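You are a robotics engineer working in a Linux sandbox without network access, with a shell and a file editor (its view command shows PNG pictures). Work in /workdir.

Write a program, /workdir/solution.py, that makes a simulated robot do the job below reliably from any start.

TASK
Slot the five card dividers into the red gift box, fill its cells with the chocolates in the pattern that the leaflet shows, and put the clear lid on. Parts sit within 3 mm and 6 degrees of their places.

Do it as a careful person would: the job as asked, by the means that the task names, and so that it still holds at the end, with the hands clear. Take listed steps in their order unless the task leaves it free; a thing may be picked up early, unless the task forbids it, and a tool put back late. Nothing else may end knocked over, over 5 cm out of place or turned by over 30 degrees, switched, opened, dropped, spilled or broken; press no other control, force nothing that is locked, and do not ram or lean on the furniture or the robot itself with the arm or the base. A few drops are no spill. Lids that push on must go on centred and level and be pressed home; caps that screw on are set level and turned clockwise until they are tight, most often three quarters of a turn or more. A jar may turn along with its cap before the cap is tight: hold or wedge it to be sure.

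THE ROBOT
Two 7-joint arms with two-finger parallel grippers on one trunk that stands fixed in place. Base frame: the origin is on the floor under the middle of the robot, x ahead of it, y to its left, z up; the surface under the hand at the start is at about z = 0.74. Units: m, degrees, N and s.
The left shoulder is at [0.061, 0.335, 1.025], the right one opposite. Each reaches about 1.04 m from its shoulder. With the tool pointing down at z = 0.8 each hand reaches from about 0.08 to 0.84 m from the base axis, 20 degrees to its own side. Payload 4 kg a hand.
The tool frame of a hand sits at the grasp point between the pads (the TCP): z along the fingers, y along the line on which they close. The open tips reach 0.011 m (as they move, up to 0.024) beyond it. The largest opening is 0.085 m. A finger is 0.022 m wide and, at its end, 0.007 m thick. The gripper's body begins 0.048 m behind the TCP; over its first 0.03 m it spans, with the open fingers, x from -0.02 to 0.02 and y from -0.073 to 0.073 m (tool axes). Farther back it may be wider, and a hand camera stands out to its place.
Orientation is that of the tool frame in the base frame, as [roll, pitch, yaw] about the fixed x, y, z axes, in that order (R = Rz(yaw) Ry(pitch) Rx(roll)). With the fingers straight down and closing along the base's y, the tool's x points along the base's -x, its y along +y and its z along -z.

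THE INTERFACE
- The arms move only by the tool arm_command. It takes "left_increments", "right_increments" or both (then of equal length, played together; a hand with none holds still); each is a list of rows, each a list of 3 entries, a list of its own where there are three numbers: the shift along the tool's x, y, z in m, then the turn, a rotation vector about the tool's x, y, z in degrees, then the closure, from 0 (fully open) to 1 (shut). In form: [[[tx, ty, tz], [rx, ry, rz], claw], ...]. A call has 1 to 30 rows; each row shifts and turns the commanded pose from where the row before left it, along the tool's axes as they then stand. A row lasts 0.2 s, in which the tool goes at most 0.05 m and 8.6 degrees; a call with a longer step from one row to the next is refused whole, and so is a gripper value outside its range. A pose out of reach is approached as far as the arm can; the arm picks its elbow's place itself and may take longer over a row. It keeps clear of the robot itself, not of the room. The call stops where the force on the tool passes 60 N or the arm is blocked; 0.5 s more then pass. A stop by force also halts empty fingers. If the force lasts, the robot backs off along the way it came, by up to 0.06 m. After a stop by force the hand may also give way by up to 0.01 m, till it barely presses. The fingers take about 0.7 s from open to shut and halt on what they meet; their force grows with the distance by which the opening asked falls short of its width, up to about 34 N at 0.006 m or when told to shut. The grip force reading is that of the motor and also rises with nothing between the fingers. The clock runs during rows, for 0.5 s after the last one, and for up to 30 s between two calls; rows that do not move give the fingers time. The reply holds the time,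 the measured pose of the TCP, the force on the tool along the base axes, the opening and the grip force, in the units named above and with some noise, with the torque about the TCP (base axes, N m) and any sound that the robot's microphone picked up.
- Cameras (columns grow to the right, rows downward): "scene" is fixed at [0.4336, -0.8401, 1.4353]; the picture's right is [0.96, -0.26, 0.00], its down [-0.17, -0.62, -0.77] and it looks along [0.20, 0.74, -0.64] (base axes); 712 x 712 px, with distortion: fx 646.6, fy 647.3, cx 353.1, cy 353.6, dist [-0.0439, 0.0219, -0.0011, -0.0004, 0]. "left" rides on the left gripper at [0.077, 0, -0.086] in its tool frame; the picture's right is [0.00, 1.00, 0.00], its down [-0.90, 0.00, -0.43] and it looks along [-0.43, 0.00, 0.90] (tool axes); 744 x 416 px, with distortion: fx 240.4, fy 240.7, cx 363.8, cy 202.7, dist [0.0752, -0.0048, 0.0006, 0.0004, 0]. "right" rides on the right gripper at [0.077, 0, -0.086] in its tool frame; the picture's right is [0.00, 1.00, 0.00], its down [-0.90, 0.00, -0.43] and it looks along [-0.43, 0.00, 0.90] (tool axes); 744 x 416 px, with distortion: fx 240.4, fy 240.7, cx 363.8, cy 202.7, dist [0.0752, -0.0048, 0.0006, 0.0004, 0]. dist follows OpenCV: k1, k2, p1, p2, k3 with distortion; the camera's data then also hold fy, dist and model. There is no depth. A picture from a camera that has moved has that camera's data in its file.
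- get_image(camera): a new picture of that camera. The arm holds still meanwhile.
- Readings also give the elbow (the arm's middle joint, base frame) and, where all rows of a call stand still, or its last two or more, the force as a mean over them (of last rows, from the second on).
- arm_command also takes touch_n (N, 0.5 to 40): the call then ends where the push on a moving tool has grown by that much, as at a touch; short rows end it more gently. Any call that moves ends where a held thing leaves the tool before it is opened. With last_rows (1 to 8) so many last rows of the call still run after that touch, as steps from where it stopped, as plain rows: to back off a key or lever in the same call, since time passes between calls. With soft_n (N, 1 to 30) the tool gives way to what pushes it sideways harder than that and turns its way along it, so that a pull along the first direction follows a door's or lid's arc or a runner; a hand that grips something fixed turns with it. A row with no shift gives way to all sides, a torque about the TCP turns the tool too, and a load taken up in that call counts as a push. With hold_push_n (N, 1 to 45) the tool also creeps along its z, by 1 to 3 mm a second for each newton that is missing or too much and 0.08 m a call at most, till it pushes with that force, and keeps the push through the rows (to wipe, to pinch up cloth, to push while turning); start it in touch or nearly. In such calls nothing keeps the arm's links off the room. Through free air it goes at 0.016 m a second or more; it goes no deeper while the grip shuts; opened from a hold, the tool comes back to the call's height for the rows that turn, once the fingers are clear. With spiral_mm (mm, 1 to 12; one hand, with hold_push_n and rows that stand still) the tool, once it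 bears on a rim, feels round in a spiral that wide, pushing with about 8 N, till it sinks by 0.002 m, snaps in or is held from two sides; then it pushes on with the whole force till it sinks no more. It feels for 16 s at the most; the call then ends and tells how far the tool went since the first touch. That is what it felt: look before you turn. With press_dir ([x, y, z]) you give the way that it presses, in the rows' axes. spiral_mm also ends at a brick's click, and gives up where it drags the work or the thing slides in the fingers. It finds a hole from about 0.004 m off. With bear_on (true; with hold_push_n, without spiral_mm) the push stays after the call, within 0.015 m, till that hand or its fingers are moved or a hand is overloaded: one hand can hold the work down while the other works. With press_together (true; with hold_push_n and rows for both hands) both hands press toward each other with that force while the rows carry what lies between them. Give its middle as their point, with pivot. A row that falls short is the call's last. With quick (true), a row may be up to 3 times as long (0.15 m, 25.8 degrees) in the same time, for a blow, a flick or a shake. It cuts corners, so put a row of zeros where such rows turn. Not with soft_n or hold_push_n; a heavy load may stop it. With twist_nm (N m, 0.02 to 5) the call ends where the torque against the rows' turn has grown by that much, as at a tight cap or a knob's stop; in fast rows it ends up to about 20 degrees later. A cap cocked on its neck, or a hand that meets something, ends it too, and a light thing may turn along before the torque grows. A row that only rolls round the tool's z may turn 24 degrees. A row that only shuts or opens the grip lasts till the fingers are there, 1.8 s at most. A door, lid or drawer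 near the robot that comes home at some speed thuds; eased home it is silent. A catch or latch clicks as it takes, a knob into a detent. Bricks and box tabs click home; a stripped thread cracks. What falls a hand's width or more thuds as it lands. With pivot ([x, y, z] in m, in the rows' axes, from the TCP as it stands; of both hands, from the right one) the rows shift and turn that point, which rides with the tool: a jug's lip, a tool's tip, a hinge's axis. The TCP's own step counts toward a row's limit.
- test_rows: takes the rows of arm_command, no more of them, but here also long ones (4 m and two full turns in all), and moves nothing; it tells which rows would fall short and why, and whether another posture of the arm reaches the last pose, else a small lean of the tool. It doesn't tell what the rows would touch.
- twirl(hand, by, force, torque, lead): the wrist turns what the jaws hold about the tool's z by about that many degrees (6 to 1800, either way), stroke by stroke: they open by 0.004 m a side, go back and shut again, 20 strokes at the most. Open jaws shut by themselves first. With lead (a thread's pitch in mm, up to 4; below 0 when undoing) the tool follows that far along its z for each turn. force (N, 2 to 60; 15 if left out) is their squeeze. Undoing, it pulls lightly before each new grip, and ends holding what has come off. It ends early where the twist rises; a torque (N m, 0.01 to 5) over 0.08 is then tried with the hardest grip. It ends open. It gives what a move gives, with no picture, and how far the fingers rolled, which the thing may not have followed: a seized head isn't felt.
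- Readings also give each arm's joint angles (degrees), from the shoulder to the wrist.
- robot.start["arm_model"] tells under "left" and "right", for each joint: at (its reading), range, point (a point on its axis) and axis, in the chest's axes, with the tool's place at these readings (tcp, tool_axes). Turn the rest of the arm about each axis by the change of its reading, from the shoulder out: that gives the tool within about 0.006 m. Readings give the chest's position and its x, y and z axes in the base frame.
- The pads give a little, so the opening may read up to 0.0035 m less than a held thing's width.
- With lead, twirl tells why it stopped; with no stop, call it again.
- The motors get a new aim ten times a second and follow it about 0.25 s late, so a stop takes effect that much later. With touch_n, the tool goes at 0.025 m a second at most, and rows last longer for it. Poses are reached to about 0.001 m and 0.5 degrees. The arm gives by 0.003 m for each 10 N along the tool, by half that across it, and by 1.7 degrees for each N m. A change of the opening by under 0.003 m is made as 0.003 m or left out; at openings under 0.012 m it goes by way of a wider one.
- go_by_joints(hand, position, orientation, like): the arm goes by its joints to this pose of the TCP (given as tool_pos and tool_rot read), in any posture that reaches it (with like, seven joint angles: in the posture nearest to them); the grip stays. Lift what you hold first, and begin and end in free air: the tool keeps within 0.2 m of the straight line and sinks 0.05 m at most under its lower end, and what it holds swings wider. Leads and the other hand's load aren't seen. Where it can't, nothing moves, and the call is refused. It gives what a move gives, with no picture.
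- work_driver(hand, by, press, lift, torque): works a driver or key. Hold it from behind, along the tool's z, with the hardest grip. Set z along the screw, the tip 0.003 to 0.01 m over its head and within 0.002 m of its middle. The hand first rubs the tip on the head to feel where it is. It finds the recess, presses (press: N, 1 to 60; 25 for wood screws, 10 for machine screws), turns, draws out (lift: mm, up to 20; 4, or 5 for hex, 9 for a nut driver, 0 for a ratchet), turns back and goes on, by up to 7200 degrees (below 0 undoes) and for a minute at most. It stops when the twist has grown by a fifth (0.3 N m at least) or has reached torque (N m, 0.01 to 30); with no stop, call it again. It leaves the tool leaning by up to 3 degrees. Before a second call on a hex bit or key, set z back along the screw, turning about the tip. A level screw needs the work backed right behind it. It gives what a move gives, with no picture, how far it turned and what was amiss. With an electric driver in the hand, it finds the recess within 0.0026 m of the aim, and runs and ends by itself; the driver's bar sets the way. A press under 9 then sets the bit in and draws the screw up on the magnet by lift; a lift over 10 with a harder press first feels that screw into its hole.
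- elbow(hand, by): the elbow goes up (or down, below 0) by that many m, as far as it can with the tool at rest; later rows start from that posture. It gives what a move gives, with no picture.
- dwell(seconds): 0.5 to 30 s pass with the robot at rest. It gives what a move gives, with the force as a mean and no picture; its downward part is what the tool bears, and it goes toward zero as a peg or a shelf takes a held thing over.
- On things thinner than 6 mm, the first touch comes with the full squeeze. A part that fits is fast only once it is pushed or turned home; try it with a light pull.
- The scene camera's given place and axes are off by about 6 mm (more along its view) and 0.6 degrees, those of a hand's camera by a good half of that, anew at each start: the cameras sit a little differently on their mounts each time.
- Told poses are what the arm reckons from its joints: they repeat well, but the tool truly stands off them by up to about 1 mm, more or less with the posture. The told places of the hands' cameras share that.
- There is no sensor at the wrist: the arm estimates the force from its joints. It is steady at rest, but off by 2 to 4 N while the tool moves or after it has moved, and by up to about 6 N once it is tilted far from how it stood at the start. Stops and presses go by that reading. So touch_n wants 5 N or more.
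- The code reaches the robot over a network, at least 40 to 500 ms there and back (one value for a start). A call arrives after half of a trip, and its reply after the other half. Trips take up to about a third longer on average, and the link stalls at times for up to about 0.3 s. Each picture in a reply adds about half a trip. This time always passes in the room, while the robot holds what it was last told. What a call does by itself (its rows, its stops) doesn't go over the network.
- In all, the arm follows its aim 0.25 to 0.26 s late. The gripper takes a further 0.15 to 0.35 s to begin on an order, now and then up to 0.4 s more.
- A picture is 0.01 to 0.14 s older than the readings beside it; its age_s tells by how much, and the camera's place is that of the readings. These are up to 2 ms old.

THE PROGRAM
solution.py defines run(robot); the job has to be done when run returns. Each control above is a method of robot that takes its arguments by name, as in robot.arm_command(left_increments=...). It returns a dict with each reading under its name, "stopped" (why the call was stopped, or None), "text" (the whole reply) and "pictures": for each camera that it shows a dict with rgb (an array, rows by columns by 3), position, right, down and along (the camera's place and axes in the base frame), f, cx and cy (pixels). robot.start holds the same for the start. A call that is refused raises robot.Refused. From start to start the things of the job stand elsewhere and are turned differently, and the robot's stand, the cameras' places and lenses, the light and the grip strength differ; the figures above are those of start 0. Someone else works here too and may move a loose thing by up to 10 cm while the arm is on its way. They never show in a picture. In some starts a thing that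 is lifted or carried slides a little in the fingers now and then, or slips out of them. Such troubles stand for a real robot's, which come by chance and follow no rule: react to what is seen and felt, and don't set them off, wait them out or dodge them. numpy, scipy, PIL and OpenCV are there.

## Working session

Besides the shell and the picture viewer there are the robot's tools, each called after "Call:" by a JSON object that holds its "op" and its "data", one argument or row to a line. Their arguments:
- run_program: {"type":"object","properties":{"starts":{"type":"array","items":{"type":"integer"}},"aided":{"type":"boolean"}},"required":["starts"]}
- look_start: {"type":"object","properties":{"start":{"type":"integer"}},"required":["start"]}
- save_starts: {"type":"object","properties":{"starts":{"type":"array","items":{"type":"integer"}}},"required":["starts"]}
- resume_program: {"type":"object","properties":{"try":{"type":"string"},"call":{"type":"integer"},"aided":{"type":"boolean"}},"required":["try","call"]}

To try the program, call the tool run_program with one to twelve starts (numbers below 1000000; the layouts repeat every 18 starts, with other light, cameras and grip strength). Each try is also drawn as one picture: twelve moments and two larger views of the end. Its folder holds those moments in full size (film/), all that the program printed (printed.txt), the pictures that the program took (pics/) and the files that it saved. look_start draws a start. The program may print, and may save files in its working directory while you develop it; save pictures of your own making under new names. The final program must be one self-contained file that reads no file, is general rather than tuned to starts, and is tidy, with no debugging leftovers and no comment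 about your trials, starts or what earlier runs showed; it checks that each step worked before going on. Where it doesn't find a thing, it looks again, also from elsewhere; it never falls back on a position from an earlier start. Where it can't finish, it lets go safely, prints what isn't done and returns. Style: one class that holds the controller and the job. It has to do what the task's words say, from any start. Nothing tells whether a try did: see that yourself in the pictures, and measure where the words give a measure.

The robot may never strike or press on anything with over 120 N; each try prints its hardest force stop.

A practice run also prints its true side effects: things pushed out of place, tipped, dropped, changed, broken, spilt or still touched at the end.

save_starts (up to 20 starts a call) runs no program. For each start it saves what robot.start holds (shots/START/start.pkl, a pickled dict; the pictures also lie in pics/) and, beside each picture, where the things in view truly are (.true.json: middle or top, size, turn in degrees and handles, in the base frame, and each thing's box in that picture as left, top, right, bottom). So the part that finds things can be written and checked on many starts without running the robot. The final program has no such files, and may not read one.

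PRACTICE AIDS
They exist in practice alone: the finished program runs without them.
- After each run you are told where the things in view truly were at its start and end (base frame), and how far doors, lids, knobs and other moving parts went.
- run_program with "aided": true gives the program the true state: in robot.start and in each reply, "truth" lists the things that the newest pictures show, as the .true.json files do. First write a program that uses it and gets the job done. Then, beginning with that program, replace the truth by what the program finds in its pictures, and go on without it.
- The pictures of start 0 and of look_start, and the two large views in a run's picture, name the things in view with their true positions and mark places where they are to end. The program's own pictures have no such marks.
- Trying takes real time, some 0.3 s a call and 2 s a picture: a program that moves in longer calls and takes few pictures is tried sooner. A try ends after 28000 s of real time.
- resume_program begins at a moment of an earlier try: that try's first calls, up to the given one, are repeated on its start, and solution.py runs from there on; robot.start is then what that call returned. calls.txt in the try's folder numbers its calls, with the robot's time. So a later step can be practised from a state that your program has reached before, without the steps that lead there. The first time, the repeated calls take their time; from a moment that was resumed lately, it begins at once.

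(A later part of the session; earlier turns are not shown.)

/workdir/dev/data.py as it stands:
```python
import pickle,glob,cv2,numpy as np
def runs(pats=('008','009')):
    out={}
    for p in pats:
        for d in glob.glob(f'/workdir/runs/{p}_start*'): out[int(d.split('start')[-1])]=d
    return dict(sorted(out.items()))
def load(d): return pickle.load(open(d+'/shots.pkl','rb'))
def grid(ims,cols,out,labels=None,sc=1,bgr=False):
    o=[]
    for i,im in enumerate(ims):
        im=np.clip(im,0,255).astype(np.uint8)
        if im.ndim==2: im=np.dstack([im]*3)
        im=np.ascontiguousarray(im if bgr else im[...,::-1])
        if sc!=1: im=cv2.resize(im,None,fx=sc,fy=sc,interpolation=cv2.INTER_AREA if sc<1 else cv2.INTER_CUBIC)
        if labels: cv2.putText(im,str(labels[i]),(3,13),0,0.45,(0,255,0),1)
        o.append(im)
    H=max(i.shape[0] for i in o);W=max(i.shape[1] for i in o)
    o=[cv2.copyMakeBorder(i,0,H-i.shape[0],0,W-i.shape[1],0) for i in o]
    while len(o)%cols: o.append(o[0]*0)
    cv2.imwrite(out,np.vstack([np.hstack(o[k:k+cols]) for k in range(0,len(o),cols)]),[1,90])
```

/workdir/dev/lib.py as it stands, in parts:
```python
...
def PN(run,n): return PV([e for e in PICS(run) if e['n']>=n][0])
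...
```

Call:
{"op": "run_program", "data": {
  "starts": [80,79,77,116,103,104,105,106],
  "aided": true
}}

```text
start 80: the program ran to its end; ended at 522 s after 315 calls; force stops 0; side effects: none; picture: runs/031_start80/film.png
truly, at the start (base frame, m): red gift box middle [0.596, -0.077, 0.751], turned -86.0 degrees; long card divider middle [0.699, 0.245, 0.756], turned -66.0 degrees; long card divider middle [0.64, 0.219, 0.756], turned -66.0 degrees; short card divider middle [0.582, 0.193, 0.756], turned -66.0 degrees; short card divider middle [0.611, 0.206, 0.756], turned -66.0 degrees; short card divider middle [0.67, 0.232, 0.756], turned -66.0 degrees; dark chocolate middle [0.506, -0.391, 0.757], turned -149.0 degrees; dark chocolate middle [0.736, -0.42, 0.752], turned -72.0 degrees; dark chocolate middle [0.472, -0.124, 0.752], turned 51.0 degrees; dark chocolate middle [0.445, -0.39, 0.752], turned 104.0 degrees; raspberry chocolate middle [0.757, -0.357, 0.751], turned 10.0 degrees; raspberry chocolate middle [0.568, -0.466, 0.751], turned -83.0 degrees; raspberry chocolate middle [0.485, -0.212, 0.751], turned -159.0 degrees; raspberry chocolate middle [0.763, -0.119, 0.751], turned -141.0 degrees; white truffle middle [0.496, -0.442, 0.752], turned -64.0 degrees; white truffle middle [0.676, -0.283, 0.764], turned -37.0 degrees
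truly, at the end (base frame, m): red gift box middle [0.593, -0.078, 0.751], turned -85.0 degrees; long card divider middle [0.613, -0.077, 0.752], turned -85.0 degrees; long card divider middle [0.573, -0.081, 0.752], turned -85.0 degrees; short card divider middle [0.593, -0.079, 0.752], turned 5.0 degrees; short card divider middle [0.59, -0.039, 0.763], turned 5.0 degrees; short card divider middle [0.597, -0.12, 0.752], turned 5.0 degrees; dark chocolate middle [0.506, -0.391, 0.757], turned -149.0 degrees; dark chocolate middle [0.736, -0.42, 0.752], turned -72.0 degrees; dark chocolate middle [0.472, -0.124, 0.752], turned 51.0 degrees; dark chocolate middle [0.445, -0.39, 0.752], turned 104.0 degrees; raspberry chocolate middle [0.757, -0.357, 0.751], turned 10.0 degrees; raspberry chocolate middle [0.568, -0.466, 0.751], turned -83.0 degrees; raspberry chocolate middle [0.485, -0.212, 0.751], turned -159.0 degrees; raspberry chocolate middle [0.763, -0.119, 0.751], turned -141.0 degrees; white truffle middle [0.496, -0.442, 0.752], turned -64.0 degrees; white truffle middle [0.676, -0.283, 0.764], turned -37.0 degrees

start 79: the program ran to its end; ended at 927 s after 539 calls; force stops 0; side effects: none; picture: runs/031_start79/film.png
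truly, at the start (base frame, m): red gift box middle [0.593, 0.019, 0.751], turned 169.0 degrees; long card divider middle [0.706, 0.333, 0.756], turned -77.0 degrees; long card divider middle [0.644, 0.319, 0.756], turned -77.0 degrees; short card divider middle [0.582, 0.304, 0.756], turned -77.0 degrees; short card divider middle [0.613, 0.312, 0.756], turned -77.0 degrees; short card divider middle [0.675, 0.326, 0.756], turned -77.0 degrees; dark chocolate middle [0.765, -0.11, 0.752], turned -2.0 degrees; dark chocolate middle [0.497, -0.161, 0.752], turned -6.0 degrees; dark chocolate middle [0.605, 0.154, 0.752], turned -12.0 degrees; dark chocolate middle [0.664, -0.155, 0.764], turned -179.0 degrees; raspberry chocolate middle [0.464, -0.286, 0.751], turned 114.0 degrees; raspberry chocolate middle [0.561, -0.242, 0.763], turned -83.0 degrees; raspberry chocolate middle [0.76, -0.299, 0.751], turned 166.0 degrees; raspberry chocolate middle [0.511, -0.375, 0.751], turned -58.0 degrees; white truffle middle [0.668, -0.325, 0.764], turned 167.0 degrees; white truffle middle [0.752, -0.163, 0.752], turned 105.0 degrees
truly, at the end (base frame, m): red gift box middle [0.598, 0.017, 0.751], turned 168.0 degrees; long card divider middle [0.602, 0.036, 0.752], turned -12.0 degrees; long card divider middle [0.593, -0.003, 0.752], turned -12.0 degrees; short card divider middle [0.637, 0.008, 0.752], turned 78.0 degrees; short card divider middle [0.598, 0.017, 0.752], turned -102.0 degrees; short card divider middle [0.558, 0.025, 0.752], turned -102.0 degrees; dark chocolate middle [0.765, -0.11, 0.752], turned -2.0 degrees; dark chocolate middle [0.497, -0.161, 0.752], turned -6.0 degrees; dark chocolate middle [0.605, 0.154, 0.752], turned -12.0 degrees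; dark chocolate middle [0.664, -0.155, 0.764], turned -179.0 degrees; raspberry chocolate middle [0.464, -0.286, 0.751], turned 114.0 degrees; raspberry chocolate middle [0.561, -0.242, 0.763], turned -83.0 degrees; raspberry chocolate middle [0.76, -0.299, 0.751], turned 166.0 degrees; raspberry chocolate middle [0.511, -0.375, 0.751], turned -58.0 degrees; gold praline middle [0.465, -0.052, 0.752], turned -90.0 degrees; gold praline middle [0.676, -0.393, 0.752], turned 97.0 degrees

start 77: the program ran to its end; ended at 1094 s after 695 calls; force stops 0; side effects: none; picture: runs/031_start77/film.png
truly, at the start (base frame, m): red gift box middle [0.508, 0.084, 0.751], turned 135.0 degrees; long card divider middle [0.786, 0.298, 0.756], turned -57.0 degrees; long card divider middle [0.732, 0.264, 0.756], turned -57.0 degrees; short card divider middle [0.678, 0.229, 0.756], turned -57.0 degrees; short card divider middle [0.705, 0.247, 0.756], turned -57.0 degrees; short card divider middle [0.759, 0.281, 0.756], turned -57.0 degrees; dark chocolate middle [0.659, -0.17, 0.764], turned 141.0 degrees; dark chocolate middle [0.486, -0.199, 0.752], turned 105.0 degrees; dark chocolate middle [0.575, -0.177, 0.764], turned -92.0 degrees; dark chocolate middle [0.709, -0.447, 0.752], turned 5.0 degrees; raspberry chocolate middle [0.543, -0.308, 0.751], turned 64.0 degrees; raspberry chocolate middle [0.795, -0.436, 0.751], turned 159.0 degrees; raspberry chocolate middle [0.816, -0.163, 0.751], turned 112.0 degrees; raspberry chocolate middle [0.722, -0.349, 0.763], turned 108.0 degrees; white truffle middle [0.804, -0.292, 0.752], turned -124.0 degrees; white truffle middle [0.794, -0.384, 0.752], turned -146.0 degrees
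truly, at the end (base frame, m): red gift box middle [0.503, -0.004, 0.751], turned 122.0 degrees; long card divider middle [0.52, 0.007, 0.752], turned -57.0 degrees; long card divider middle [0.486, -0.014, 0.752], turned -58.0 degrees; short card divider middle [0.689, 0.236, 0.755], turned -56.0 degrees; short card divider middle [0.503, -0.004, 0.752], turned -150.0 degrees; short card divider middle [0.591, 0.0, 0.759], turned -133.0 degrees; dark chocolate middle [0.659, -0.17, 0.764], turned 141.0 degrees; dark chocolate middle [0.486, -0.199, 0.752], turned 105.0 degrees; dark chocolate middle [0.575, -0.177, 0.764], turned -92.0 degrees; dark chocolate middle [0.709, -0.447, 0.752], turned 5.0 degrees; raspberry chocolate middle [0.543, -0.308, 0.751], turned 64.0 degrees; raspberry chocolate middle [0.795, -0.436, 0.751], turned 159.0 degrees; raspberry chocolate middle [0.816, -0.163, 0.751], turned 112.0 degrees; raspberry chocolate middle [0.722, -0.349, 0.763], turned 108.0 degrees; white truffle middle [0.794, -0.384, 0.752], turned -146.0 degrees; gold praline middle [0.585, -0.251, 0.764], turned 52.0 degrees
FAILED RuntimeError('the arm met something on its way')

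start 116: the program ran to its end; ended at 1119 s after 617 calls; force stops 0; side effects: none; picture: runs/031_start116/film.png
truly, at the start (base frame, m): red gift box middle [0.596, -0.077, 0.751], turned -86.0 degrees; long card divider middle [0.699, 0.245, 0.756], turned -66.0 degrees; long card divider middle [0.64, 0.219, 0.756], turned -66.0 degrees; short card divider middle [0.582, 0.193, 0.756], turned -66.0 degrees; short card divider middle [0.611, 0.206, 0.756], turned -66.0 degrees; short card divider middle [0.67, 0.232, 0.756], turned -66.0 degrees; dark chocolate middle [0.506, -0.391, 0.757], turned -149.0 degrees; dark chocolate middle [0.736, -0.42, 0.752], turned -72.0 degrees; dark chocolate middle [0.472, -0.124, 0.752], turned 51.0 degrees; dark chocolate middle [0.445, -0.39, 0.752], turned 104.0 degrees; raspberry chocolate middle [0.757, -0.357, 0.751], turned 10.0 degrees; raspberry chocolate middle [0.568, -0.466, 0.751], turned -83.0 degrees; raspberry chocolate middle [0.485, -0.212, 0.751], turned -159.0 degrees; raspberry chocolate middle [0.763, -0.119, 0.751], turned -141.0 degrees; white truffle middle [0.496, -0.442, 0.752], turned -64.0 degrees; white truffle middle [0.676, -0.283, 0.764], turned -37.0 degrees
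truly, at the end (base frame, m): red gift box middle [0.592, -0.081, 0.751], turned -90.0 degrees; long card divider middle [0.612, -0.08, 0.752], turned -90.0 degrees; long card divider middle [0.571, -0.08, 0.752], turned -90.0 degrees; short card divider middle [0.582, 0.196, 0.756], turned -69.0 degrees; short card divider middle [0.551, -0.045, 0.755], turned -92.0 degrees; short card divider middle [0.598, -0.038, 0.756], turned -89.0 degrees; dark chocolate middle [0.506, -0.391, 0.757], turned -149.0 degrees; dark chocolate middle [0.736, -0.42, 0.752], turned -72.0 degrees; dark chocolate middle [0.472, -0.124, 0.752], turned 51.0 degrees; dark chocolate middle [0.445, -0.39, 0.752], turned 104.0 degrees; raspberry chocolate middle [0.757, -0.357, 0.751], turned 10.0 degrees; raspberry chocolate middle [0.568, -0.466, 0.751], turned -83.0 degrees; raspberry chocolate middle [0.485, -0.212, 0.751], turned -159.0 degrees; raspberry chocolate middle [0.763, -0.119, 0.751], turned -141.0 degrees; white truffle middle [0.496, -0.442, 0.752], turned -64.0 degrees; white truffle middle [0.676, -0.283, 0.764], turned -37.0 degrees
FAILED RuntimeError('the long divider could not be fitted')

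start 103: the program ran to its end; ended at 1067 s after 698 calls; force stops 0; side effects: none; picture: runs/031_start103/film.png
truly, at the start (base frame, m): red gift box middle [0.536, 0.089, 0.751], turned -109.0 degrees; long card divider middle [0.725, 0.319, 0.756], turned -72.0 degrees; long card divider middle [0.664, 0.3, 0.756], turned -72.0 degrees; short card divider middle [0.603, 0.281, 0.756], turned -72.0 degrees; short card divider middle [0.633, 0.29, 0.756], turned -72.0 degrees; short card divider middle [0.694, 0.31, 0.756], turned -72.0 degrees; dark chocolate middle [0.735, -0.093, 0.752], turned -72.0 degrees; dark chocolate middle [0.758, -0.195, 0.752], turned -122.0 degrees; dark chocolate middle [0.563, -0.141, 0.764], turned 79.0 degrees; dark chocolate middle [0.731, -0.249, 0.752], turned 38.0 degrees; raspberry chocolate middle [0.503, -0.212, 0.751], turned -97.0 degrees; raspberry chocolate middle [0.464, -0.067, 0.751], turned 176.0 degrees; raspberry chocolate middle [0.569, -0.06, 0.751], turned 140.0 degrees; raspberry chocolate middle [0.644, -0.293, 0.763], turned -117.0 degrees; white truffle middle [0.57, -0.382, 0.752], turned -152.0 degrees; white truffle middle [0.459, -0.283, 0.752], turned -60.0 degrees
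truly, at the end (base frame, m): red gift box middle [0.537, 0.087, 0.751], turned -109.0 degrees; long card divider middle [0.518, 0.094, 0.752], turned -109.0 degrees; long card divider middle [0.556, 0.081, 0.752], turned -109.0 degrees; short card divider middle [0.524, 0.049, 0.752], turned -19.0 degrees; short card divider middle [0.55, 0.126, 0.752], turned -19.0 degrees; short card divider middle [0.537, 0.088, 0.752], turned -19.0 degrees; dark chocolate middle [0.735, -0.093, 0.752], turned -72.0 degrees; dark chocolate middle [0.758, -0.195, 0.752], turned -122.0 degrees; dark chocolate middle [0.563, -0.141, 0.764], turned 79.0 degrees; dark chocolate middle [0.731, -0.249, 0.752], turned 38.0 degrees; raspberry chocolate middle [0.503, -0.212, 0.751], turned -97.0 degrees; raspberry chocolate middle [0.464, -0.067, 0.751], turned 176.0 degrees; raspberry chocolate middle [0.569, -0.06, 0.751], turned 140.0 degrees; raspberry chocolate middle [0.644, -0.293, 0.763], turned -117.0 degrees; white truffle middle [0.57, -0.382, 0.752], turned -152.0 degrees; white truffle middle [0.455, -0.286, 0.751], turned -59.0 degrees

start 104: the program ran to its end; ended at 1519 s after 709 calls; force stops 0; side effects: pressed on walnut table with the arm or base; picture: runs/031_start104/film.png
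truly, at the start (base frame, m): red gift box middle [0.435, 0.194, 0.751], turned 109.0 degrees; long card divider middle [0.732, 0.301, 0.756], turned -74.0 degrees; long card divider middle [0.671, 0.284, 0.756], turned -74.0 degrees; short card divider middle [0.609, 0.266, 0.756], turned -74.0 degrees; short card divider middle [0.64, 0.275, 0.756], turned -74.0 degrees; short card divider middle [0.702, 0.292, 0.756], turned -74.0 degrees; dark chocolate middle [0.488, -0.195, 0.752], turned -128.0 degrees; dark chocolate middle [0.729, -0.191, 0.752], turned 91.0 degrees; dark chocolate middle [0.505, -0.026, 0.752], turned -37.0 degrees; dark chocolate middle [0.563, -0.376, 0.752], turned 7.0 degrees; raspberry chocolate middle [0.572, -0.018, 0.751], turned -56.0 degrees; raspberry chocolate middle [0.734, -0.359, 0.751], turned -123.0 degrees; raspberry chocolate middle [0.73, -0.093, 0.751], turned 177.0 degrees; raspberry chocolate middle [0.474, -0.321, 0.751], turned -115.0 degrees; white truffle middle [0.781, -0.31, 0.754], turned -118.0 degrees; white truffle middle [0.565, -0.262, 0.764], turned 109.0 degrees
truly, at the end (base frame, m): red gift box middle [0.435, 0.193, 0.751], turned 109.0 degrees; long card divider middle [0.454, 0.2, 0.752], turned 109.0 degrees; long card divider middle [0.415, 0.186, 0.752], turned -71.0 degrees; short card divider middle [0.435, 0.193, 0.752], turned -160.0 degrees; short card divider middle [0.422, 0.232, 0.752], turned -161.0 degrees; short card divider middle [0.637, 0.272, 0.755], turned 107.0 degrees; dark chocolate middle [0.488, -0.195, 0.752], turned -128.0 degrees; dark chocolate middle [0.729, -0.191, 0.752], turned 91.0 degrees; dark chocolate middle [0.505, -0.026, 0.752], turned -37.0 degrees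; dark chocolate middle [0.563, -0.376, 0.752], turned 7.0 degrees; raspberry chocolate middle [0.572, -0.018, 0.751], turned -56.0 degrees; raspberry chocolate middle [0.734, -0.359, 0.751], turned -123.0 degrees; raspberry chocolate middle [0.73, -0.093, 0.751], turned 177.0 degrees; raspberry chocolate middle [0.474, -0.32, 0.751], turned -115.0 degrees; white truffle middle [0.781, -0.31, 0.754], turned -118.0 degrees; white truffle middle [0.565, -0.262, 0.764], turned 109.0 degrees
FAILED RuntimeError('the short divider could not be fitted')

start 105: the program ran to its end; ended at 439 s after 277 calls; force stops 0; side effects: none; picture: runs/031_start105/film.png
truly, at the start (base frame, m): red gift box middle [0.485, 0.173, 0.751], turned -1.0 degrees; long card divider middle [0.633, 0.414, 0.756], turned -59.0 degrees; long card divider middle [0.578, 0.382, 0.756], turned -59.0 degrees; short card divider middle [0.524, 0.349, 0.756], turned -59.0 degrees; short card divider middle [0.551, 0.365, 0.756], turned -59.0 degrees; short card divider middle [0.606, 0.398, 0.756], turned -59.0 degrees; dark chocolate middle [0.76, -0.105, 0.752], turned -37.0 degrees; dark chocolate middle [0.475, -0.022, 0.752], turned 177.0 degrees; dark chocolate middle [0.556, -0.012, 0.752], turned -58.0 degrees; dark chocolate middle [0.502, -0.101, 0.752], turned -175.0 degrees; raspberry chocolate middle [0.648, -0.01, 0.751], turned -14.0 degrees; raspberry chocolate middle [0.49, -0.143, 0.751], turned -171.0 degrees; raspberry chocolate middle [0.501, -0.329, 0.751], turned -22.0 degrees; raspberry chocolate middle [0.463, -0.212, 0.751], turned 136.0 degrees; white truffle middle [0.694, -0.098, 0.764], turned -23.0 degrees; white truffle middle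 [0.693, -0.295, 0.764], turned -139.0 degrees
truly, at the end (base frame, m): red gift box middle [0.484, 0.174, 0.751], turned -2.0 degrees; long card divider middle [0.485, 0.194, 0.752], turned -2.0 degrees; long card divider middle [0.483, 0.154, 0.752], turned -2.0 degrees; short card divider middle [0.484, 0.174, 0.752], turned -93.0 degrees; short card divider middle [0.443, 0.175, 0.752], turned -94.0 degrees; short card divider middle [0.525, 0.173, 0.752], turned -93.0 degrees; dark chocolate middle [0.76, -0.105, 0.752], turned -37.0 degrees; dark chocolate middle [0.475, -0.022, 0.752], turned 177.0 degrees; dark chocolate middle [0.556, -0.012, 0.752], turned -58.0 degrees; dark chocolate middle [0.502, -0.101, 0.752], turned -175.0 degrees; raspberry chocolate middle [0.648, -0.01, 0.751], turned -14.0 degrees; raspberry chocolate middle [0.49, -0.143, 0.751], turned -171.0 degrees; raspberry chocolate middle [0.501, -0.329, 0.751], turned -22.0 degrees; raspberry chocolate middle [0.463, -0.212, 0.751], turned 136.0 degrees; white truffle middle [0.694, -0.098, 0.764], turned -23.0 degrees; white truffle middle [0.693, -0.295, 0.764], turned -139.0 degrees

start 106: the program ran to its end; ended at 1083 s after 567 calls; force stops 0; side effects: none; picture: runs/031_start106/film.png
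truly, at the start (base frame, m): red gift box middle [0.552, 0.091, 0.751], turned -177.0 degrees; long card divider middle [0.591, 0.347, 0.756], turned -106.0 degrees; long card divider middle [0.529, 0.365, 0.756], turned -106.0 degrees; short card divider middle [0.467, 0.382, 0.756], turned -106.0 degrees; short card divider middle [0.498, 0.373, 0.756], turned -106.0 degrees; short card divider middle [0.56, 0.356, 0.756], turned -106.0 degrees; dark chocolate middle [0.486, 0.209, 0.752], turned 150.0 degrees; dark chocolate middle [0.747, 0.049, 0.752], turned -83.0 degrees; dark chocolate middle [0.74, -0.291, 0.752], turned -137.0 degrees; dark chocolate middle [0.535, -0.21, 0.764], turned 72.0 degrees; raspberry chocolate middle [0.768, -0.213, 0.751], turned 129.0 degrees; raspberry chocolate middle [0.568, -0.086, 0.763], turned -85.0 degrees; raspberry chocolate middle [0.678, 0.132, 0.751], turned 180.0 degrees; raspberry chocolate middle [0.477, -0.281, 0.751], turned -55.0 degrees; white truffle middle [0.598, -0.314, 0.752], turned -48.0 degrees; white truffle middle [0.577, -0.264, 0.752], turned -119.0 degrees
truly, at the end (base frame, m): red gift box middle [0.553, 0.092, 0.751], turned -178.0 degrees; long card divider middle [0.552, 0.112, 0.752], turned -178.0 degrees; long card divider middle [0.553, 0.071, 0.752], turned -178.0 degrees; short card divider middle [0.593, 0.093, 0.752], turned -90.0 degrees; short card divider middle [0.512, 0.09, 0.752], turned -90.0 degrees; short card divider middle [0.553, 0.092, 0.752], turned -89.0 degrees; dark chocolate middle [0.485, 0.21, 0.752], turned 150.0 degrees; dark chocolate middle [0.747, 0.049, 0.752], turned -83.0 degrees; dark chocolate middle [0.74, -0.291, 0.752], turned -137.0 degrees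; dark chocolate middle [0.535, -0.21, 0.764], turned 72.0 degrees; raspberry chocolate middle [0.768, -0.213, 0.751], turned 129.0 degrees; raspberry chocolate middle [0.568, -0.086, 0.763], turned -85.0 degrees; raspberry chocolate middle [0.678, 0.132, 0.751], turned 180.0 degrees; raspberry chocolate middle [0.477, -0.281, 0.751], turned -55.0 degrees; white truffle middle [0.598, -0.314, 0.752], turned -48.0 degrees; white truffle middle [0.577, -0.264, 0.752], turned -119.0 degrees
```

```bash
cd /workdir/dev; python rep2.py 031 | cut -c1-900
```

```text
== 031_start103
B2 
27 DROP [47 l z16 tilt0 fit5 err[0,-1,0] dyaw0 f0.64 dips[36,18]] B2 OK [111 l z21 tilt22 fit25 err[-2,-1,-2] dyaw0 f0.81 dips[55,10]] B5 held[32,92,0,1] held[-3,-9,0,0] heldNone seat23 seat22 seat23 heldNone seat22 seat22 seat22 heldNone seat22 seat22 seat23 [194 l z36 tilt11 fit11 err[-2,0,-1] dyaw0 f0.92 dips[35,11]] B2 seat7 OK touch7 touch7 touch7 touch7 B2 
267 DROP [285 s z4 tilt84 fit87 err[0,-2,2] dyaw0 f0.95 dips[9,55]] eh2 E16 meet50/0.95 B2 OK [358 s z13 tilt92 fit94 err[-1,-1,0] dyaw0 f0.96 dips[59,6]] eh1 E16 meet72/1.23 B2 
382 DROP [402 s z8 tilt166 fit21 err[0,1,-2] dyaw0 f0.84 dips[40,10]] touch18 [422 s z8 tilt167 fit21 err[0,1,-2] dyaw0 f0.83 dips[43,13]] touch18 [444 s z8 tilt167 fit20 err[0,1,-2] dyaw0 f0.83 dips[42,13]] touch17 [464 s z8 tilt180 fit5 err[-1,1,0] dyaw0 f0.71 dips[40,14]] touch15 touch7 B2 OK touch7 touch7 [572 s z8 tilt180 fit6 err[-2,1,0] dyaw0 f0.71 dips[43,14]] touch14 [594 s z8 tilt180 fit5 err[0,1,0] dyaw0 f0.70 dips[50,17]] touch13 [615 s z8 tilt175 fit3 err[-1,1,0] dyaw0 f0.67 dips[38,20]] touch13 [637 s z1 tilt90 fit88 err[-1,1,0] dyaw0 f0.96 dips[11,56]] eh4T E16 meet1/0.93 B2 
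659 DROP [677 s z22 tilt7 fit7 err[-2,-1,1] dyaw0 f0.57 dips[8,10]] B2 OK | tilts [0, 0, 4, 4, 7]
== 031_start104
B2 
21 DROP [39 l z8 tilt0 fit4 err[1,0,0] dyaw0 f0.61 dips[39,13]] B2 OK B2 
74 DROP [93 l z15 tilt90 fit98 err[0,1,0] dyaw0 f0.95 dips[11,58]] eh-1 E18 meet44/0.94 B2 seat-2 OK B2 OK B2 OK [226 s z1 tilt90 fit90 err[1,0,0] dyaw0 f0.96 dips[60,6]] eh2T E16 
236 SLIP [253 s z15 tilt90 fit92 err[0,1,0] dyaw0 f0.95 dips[72,8]] eh4T 
262 SLIP E14 eh-1 E16 meet66/1.21 B2 
279 SLIP [301 s z1 tilt90 fit20 err[95,185,-6] dyaw43 f-0.26 dips[44,9]] [307 s z1 tilt90 fit83 err[-2,-1,0] dyaw0 f0.88 dips[8,52]] eh25T eh6T E16 
331 SLIP [346 s z15 tilt90 fit92 err[1,1,0] dyaw0 f0.94 dips[75,9]] eh4T 
355 SLIP E14 eh0 E16 meet67/1.22 B2 
379 DROP [396 s z1 tilt90 fit87 err[-2,-1,0] dyaw0 f0.88 dips[12,51]] eh23T eh9T E16 
421 SLIP [467 s z15 tilt90 fit93 err[0,1,0] dyaw0 f0.95 dips[75,10]] eh3T E11 eh4T E16 [504 s z15 tilt90 fit95 err[0,1,0] dyaw0 f0.94 dips[79,8]] eh4T 
511 SLIP E14 eh-1 E16 
521 stopped in row 12 (left hand): the arm was blocked (upper arm on something outside); the c meet-170/1.09 touch15 [563 s z15 tilt90 fit93 err[1,1,-1] dyaw0 f0.96 dips[73,9]] eh4T 
570 SLIP E14 eh-0 E16 
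583 stopped in row 12 (left hand): the arm was blocked (upper arm on something outside); the c meet-170/1.08 touch18 [625 s z15 tilt90 fit89 err[1,1,1] dyaw0 f0.96 dips[8,71]] eh2 E12 eh-1 E16 
645 stopped in row 12 (left hand): the arm was blocked (upper arm on something outside); the c meet-170/1.09 touch18 [687 s z15 tilt90 fit97 err[1,-1,-1] dyaw0 f0.94 dips[62,9]] eh-1 E16 
696 stopped in row 12 (left hand): the arm was blocked (upper arm on something outside); the c meet20/0.81 
699 stopped in row 5 (left hand): the arm was blocked; the commanded pose is now the measured  touch13 
FAILED RuntimeError: the short divider could not be fitted | tilts [0, 0, 0, 2, 90]
== 031_start105
B2 
24 SLIP [41 l z16 tilt0 fit4 err[-1,0,-1] dyaw0 f0.51 dips[48,18]] B2 
48 DROP [66 l z16 tilt0 fit4 err[0,0,0] dyaw0 f0.53 dips[46,15]] B2 seat2 OK B2 
99 DROP [117 l z15 tilt90 fit87 err[-1,0,-1] dyaw0 f0.97 dips[73,6]] eh-0 E16 meet-93/1.17 B2 OK B2 OK B2 OK B2 
240 DROP [257 s z10 tilt2 fit4 err[-2,2,0] dyaw0 f0.65 dips[7,7]] B2 held[0,-3,0,0] OK | tilts [0, 0, 0, 0, 0]
== 031_start106
B2 
23 DROP [42 l z15 tilt89 fit93 err[0,0,-1] dyaw0 f0.98 dips[7,54]] eh3T E16 [71 l z15 tilt90 fit88 err[0,-1,0] dyaw0 f0.97 dips[56,8]] eh0 E16 meet-98/1.00 B2 OK B2 
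141 DROP [158 l z21 tilt10 fit1 err[-28,70,-5] dyaw9 f0.17 dips[9,8]] [164 l z21 tilt10 fit2 err[-58,80,-5] dyaw10 f0.20 dips[9,8]] [170 l z21 tilt10 fit9 err[0,-1,-1] dyaw0 f0.58 dips[44,18]] B2 OK B2 
202 DROP [220 s z17 tilt9 fit8 err[0,0,-1] dyaw0 f0.71 dips[7,7]] B2 OK B2 
251 DROP [270 s z22 tilt16 fit21 err[0,-1,-2] dyaw0 f0.74 dips[6,43]] B2 OK B2 
302 DROP [319 s z1 tilt90 fit89 err[0,0,0] dyaw0 f0.97 dips[7,62]] eh3T E16 [346 s z15 tilt90 fit87 err[0,0,0] dyaw0 f0.95 dips[5,62]] eh4T 
354 SLIP E14 eh4T E16 [379 s z15 tilt90 fit93 err[0,0,0] dyaw0 f0.95 dips[64,7]] eh5T E16 [406 s z15 tilt90 fit92 err[0,0,1] dyaw0 f0.95 dips[60,6]] eh3T E16 [433 s z15 tilt90 fit92 err[1,1,-1] dyaw0 f0.96 dips[61,5]] eh4T E16 [484 s z15 tilt90 fit88 err[1,1,0] dyaw0 f0.96 dips[5,65]] eh3T E16 [511 s z15 tilt90 fit92 err[-1,-1,0] dyaw0 f0.95 dips[57,6]] eh4T E16 [537 s z15 tilt90 fit88 err[0,-1,-1] dyaw0 f0.91 dips[6,51]] eh-0 E16 meet77/1.23 B2 OK | tilts [0, 0, 0, 2, 0]
== 031_start116
B2 
22 DROP [44 l z22 tilt10 fit9 err[-1,-2,-1] dyaw0 f0.68 dips[32,13]] B2 
50 SLIP [71 l z22 tilt10 fit12 err[-1,-2,0] dyaw0 f0.80 dips[32,12]] B2 
77 SLIP [98 l z22 tilt10 fit12 err[-1,-2,-1] dyaw0 f0.72 dips[34,9]] B5 OK B2 
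124 DROP [144 l z21 tilt9 fit12 err[-1,-1,-1] dyaw0 f0.81 dips[32,13]] B5 seat9 seat8 seat8 seat7 seat8 seat6 bad [198 l z12 tilt0 fit95 err[-23,46,2] dyaw-2 f0.59 dips[4,4]] eh20T eh-0 E14 eh20T eh-1 E14 [254 l z12 tilt0 fit94 err[-22,57,2] dyaw-2 f0.64 dips[6,63]] eh18T eh-1 E14 eh13T eh1 E14 [301 l z12 tilt0 fit91 err[-22,56,7] dyaw-2 f0.61 dips[5,58]] eh19T eh-1 E14 eh19T eh-1 E14 [345 l z12 tilt0 fit92 err[-22,57,7] dyaw-2 f0.61 dips[5,61]] eh18T eh-0 E14 eh19T eh-0 E14 [411 l z12 tilt0 fit90 err[-23,56,8] dyaw-2 f0.61 dips[5,58]] eh19T eh-1 E14 eh19T eh-0 E14 [453 l z12 tilt0 fit90 err[-22,57,7] dyaw-2 f0.61 dips[6,65]] eh19T eh-0 E14 eh14T eh-1 E14 [498 l z12 tilt0 fit90 err[-21,55,8] dyaw-2 f0.62 dips[4,61]] eh18T eh-1 E14 eh19T eh-0 E14 [542 l z12 tilt0 fit94 err[-21,57,3] dyaw-2 f0.65 dips[8,61]] eh17T eh-0 E14 eh13T eh-1 E14 [586 l z12 tilt0 fit92 err[-20,55,4] dyaw-2 f0.65 di
FAILED RuntimeError: the long divider could not be fitted | tilts [0, 0, 0, 90, 90]
== 031_start77
B2 
24 DROP [42 l z15 tilt90 fit93 err[-1,-1,0] dyaw0 f0.97 dips[5,58]] eh-0 E16 meet55/0.95 B2 OK B2 
102 DROP [122 l z1 tilt90 fit95 err[0,0,0] dyaw0 f0.96 dips[5,63]] eh4T 
129 SLIP E14 eh4T E16 
144 SLIP [160 l z15 tilt90 fit94 err[0,0,0] dyaw0 f0.98 dips[6,69]] eh-0 E16 meet-94/1.18 B2 OK B2 
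216 DROP [236 s z1 tilt90 fit98 err[0,-1,-1] dyaw0 f0.95 dips[60,6]] eh6T E16 [264 s z15 tilt90 fit95 err[-1,-2,-1] dyaw0 f0.95 dips[58,6]] eh6T E16 [291 s z15 tilt90 fit99 err[0,-3,-2] dyaw0 f0.93 dips[67,5]] eh7T E16 [322 s z15 tilt90 fit98 err[-1,-2,-2] dyaw0 f0.94 dips[67,6]] eh7T E16 [353 s z15 tilt90 fit97 err[0,-2,-2] dyaw0 f0.94 dips[64,5]] eh6T E16 B2 OK B2 
400 DROP [418 s z20 tilt96 fit89 err[-2,-1,1] dyaw0 f0.74 dips[4,46]] eh-1 E16 
429 stopped in row 12 (left hand): the arm was blocked (upper arm on something outside); the c 
430 stopped in row 2 (left hand): the arm was blocked (upper arm on something outside); the co meet-49/0.99 B13 [469 s z14 tilt95 fit93 err[-2,-2,2] dyaw0 f0.73 dips[57,5]] eh1 E16 
480 stopped in row 12 (left hand): the arm was blocked (upper arm on something outside); the c 
481 stopped in row 2 (left hand): the arm was blocked (upper arm on something outside); the co meet-51/0.99 B16 [519 s z3 tilt91 fit87 err[-2,-2,1] dyaw0 f0.69 dips[4,66]] eh4T E16 [546 s z15 tilt90 fit95 err[-1,-1,-1] dyaw0 f0.94 dips[67,5]] eh5T E16 [574 s z15 tilt90 fit97 err[-1,-1,-1] dyaw0 f0.94 dips[67,5]] eh5T E16 [634 s z15 tilt90 fit96 err[-1,-1,0] dyaw0 f0.94 dips[63,5]] eh4 E16 meet-175/1.17 
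655 SLIP touch12 [677 s z19 tilt94 fit70 err[-7,-1,12] dyaw0 f0.92 dips[4,55]] eh64 eh79 
695 stopped in row 11 (left hand): the arm was blocked (upper arm on something outside); the c 
FAILED RuntimeError: the arm met something on its way | tilts [0, 0, 90, 0, 94]
== 031_start79
B2 
21 DROP [39 l z1 tilt90 fit93 err[1,0,0] dyaw0 f0.98 dips[7,71]] eh5T E16 
50 SLIP [69 l z1 tilt90 fit92 err[1,0,1] dyaw0 f0.98 dips[7,67]] eh4T E16 [96 l z21 tilt104 fit91 err[1,-1,-1] dyaw0 f0.95 dips[7,75]] eh5T E16 [123 l z15 tilt90 fit94 err[1,-1,0] dyaw0 f0.96 dips[5,69]] eh0 E16 meet35/0.94 B2 OK B2 
184 DROP [201 l z9 tilt92 fit95 err[1,-1,-1] dyaw0 f0.97 dips[5,67]] eh4T E16 [232 l z15 tilt90 fit92 err[1,0,-1] dyaw0 f0.98 dips[7,74]] eh1 E16 meet82/1.21 B2 OK B2 
281 DROP bad [301 s z29 tilt3 fit2 err[0,-2,-1] dyaw0 f0.48 dips[8,12]] B2 OK B2 
329 DROP [348 s z16 tilt0 fit5 err[0,1,0] dyaw0 f0.55 dips[9,8]] B2 OK B2 
371 DROP [391 s z13 tilt89 fit90 err[1,-1,0] dyaw0 f0.96 dips[60,6]] eh6T E16 [421 s z14 tilt91 fit77 err[1,0,-2] dyaw0 f0.88 dips[5,60]] eh3T E16 [449 s z14 tilt91 fit78 err[0,-1,-2] dyaw0 f0.90 dips[5,65]] eh3 E12 eh0 E14 eh5T E14 eh5T E14 [501 s z1 tilt90 fit83 err[0,-2,1] dyaw0 f0.97 dips[8,56]] eh2 E16 meet49/0.96 B2 OK | tilts [0, 0, 2, 0, 0]
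== 031_start80
B2 
24 DROP [44 l z20 tilt9 fit10 err[-1,0,-1] dyaw0 f0.68 dips[35,10]] B2 OK B2 
77 DROP [94 l z4 tilt110 fit96 err[-1,0,1] dyaw0 f0.97 dips[5,47]] eh17T eh0 
106 SLIP E14 eh18T eh2 E16 meet-99/1.09 B3 OK B2 
183 DROP [201 s z21 tilt89 fit88 err[-1,1,0] dyaw0 f0.77 dips[6,34]] eh-0 E16 meet-93/1.04 B2 OK B2 seat10 OK B2 
265 DROP [285 s z9 tilt92 fit95 err[0,0,-1] dyaw0 f0.97 dips[37,4]] eh2 E16 meet78/1.23 B2 OK | tilts [0, 0, 1, 7, 6]
```

```bash
cd /workdir/dev; python -c "
from lib import *
ims=[];lab=[]
for run,n in (('031_start116',42),('031_start116',96),('031_start116',142),('031_start103',109),('031_start103',400),('031_start103',570),('031_start80',92),('031_start80',250),('031_start104',305)):
    v=PN(run,n); ims.append(v.rgb[20:330,150:600]); lab.append('%s %d %s'%(run[9:],v.n,v.tag))
grid(ims,3,'/workdir/v/a.jpg',lab,1.05)
"; awk '$1>=225 && $1<=264' ../runs/031_start80/notes.txt | cut -c1-120
```

```text
232 held short divider [1.2, 1.6, 0.0, 0.4] True 4.2
236 seat short divider 7.0 [1.6, -0.7, 0.8]
236 pressed short divider 7.0 [1.6, -0.7, 0.8]
240 after short divider [-1.177, -0.226, 0.0, 0.174] True 1.9
244 lying short divider [610.1, 206.4, 764.0, 113.8] True 3.6
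248 bite short divider 2.3 [0.6, 0.2, 0.8, 113.8, 0.0]
252 held short divider [-0.493, 0.087, 0.0, -0.138] True 3.4
253 seat short divider 9.6 [-2.2, 0.0, 3.4]
253 pressed short divider 9.6 [-2.2, 0.0, 3.4]
257 after short divider [0.898, 0.165, 0.0, -0.099] True 4.1
259 lying short divider [668.1, 231.9, 764.0, 113.7] True 3.6
263 bite short divider 2.3 [0.7, 0.2, 0.8, 113.7, 0.0]
```

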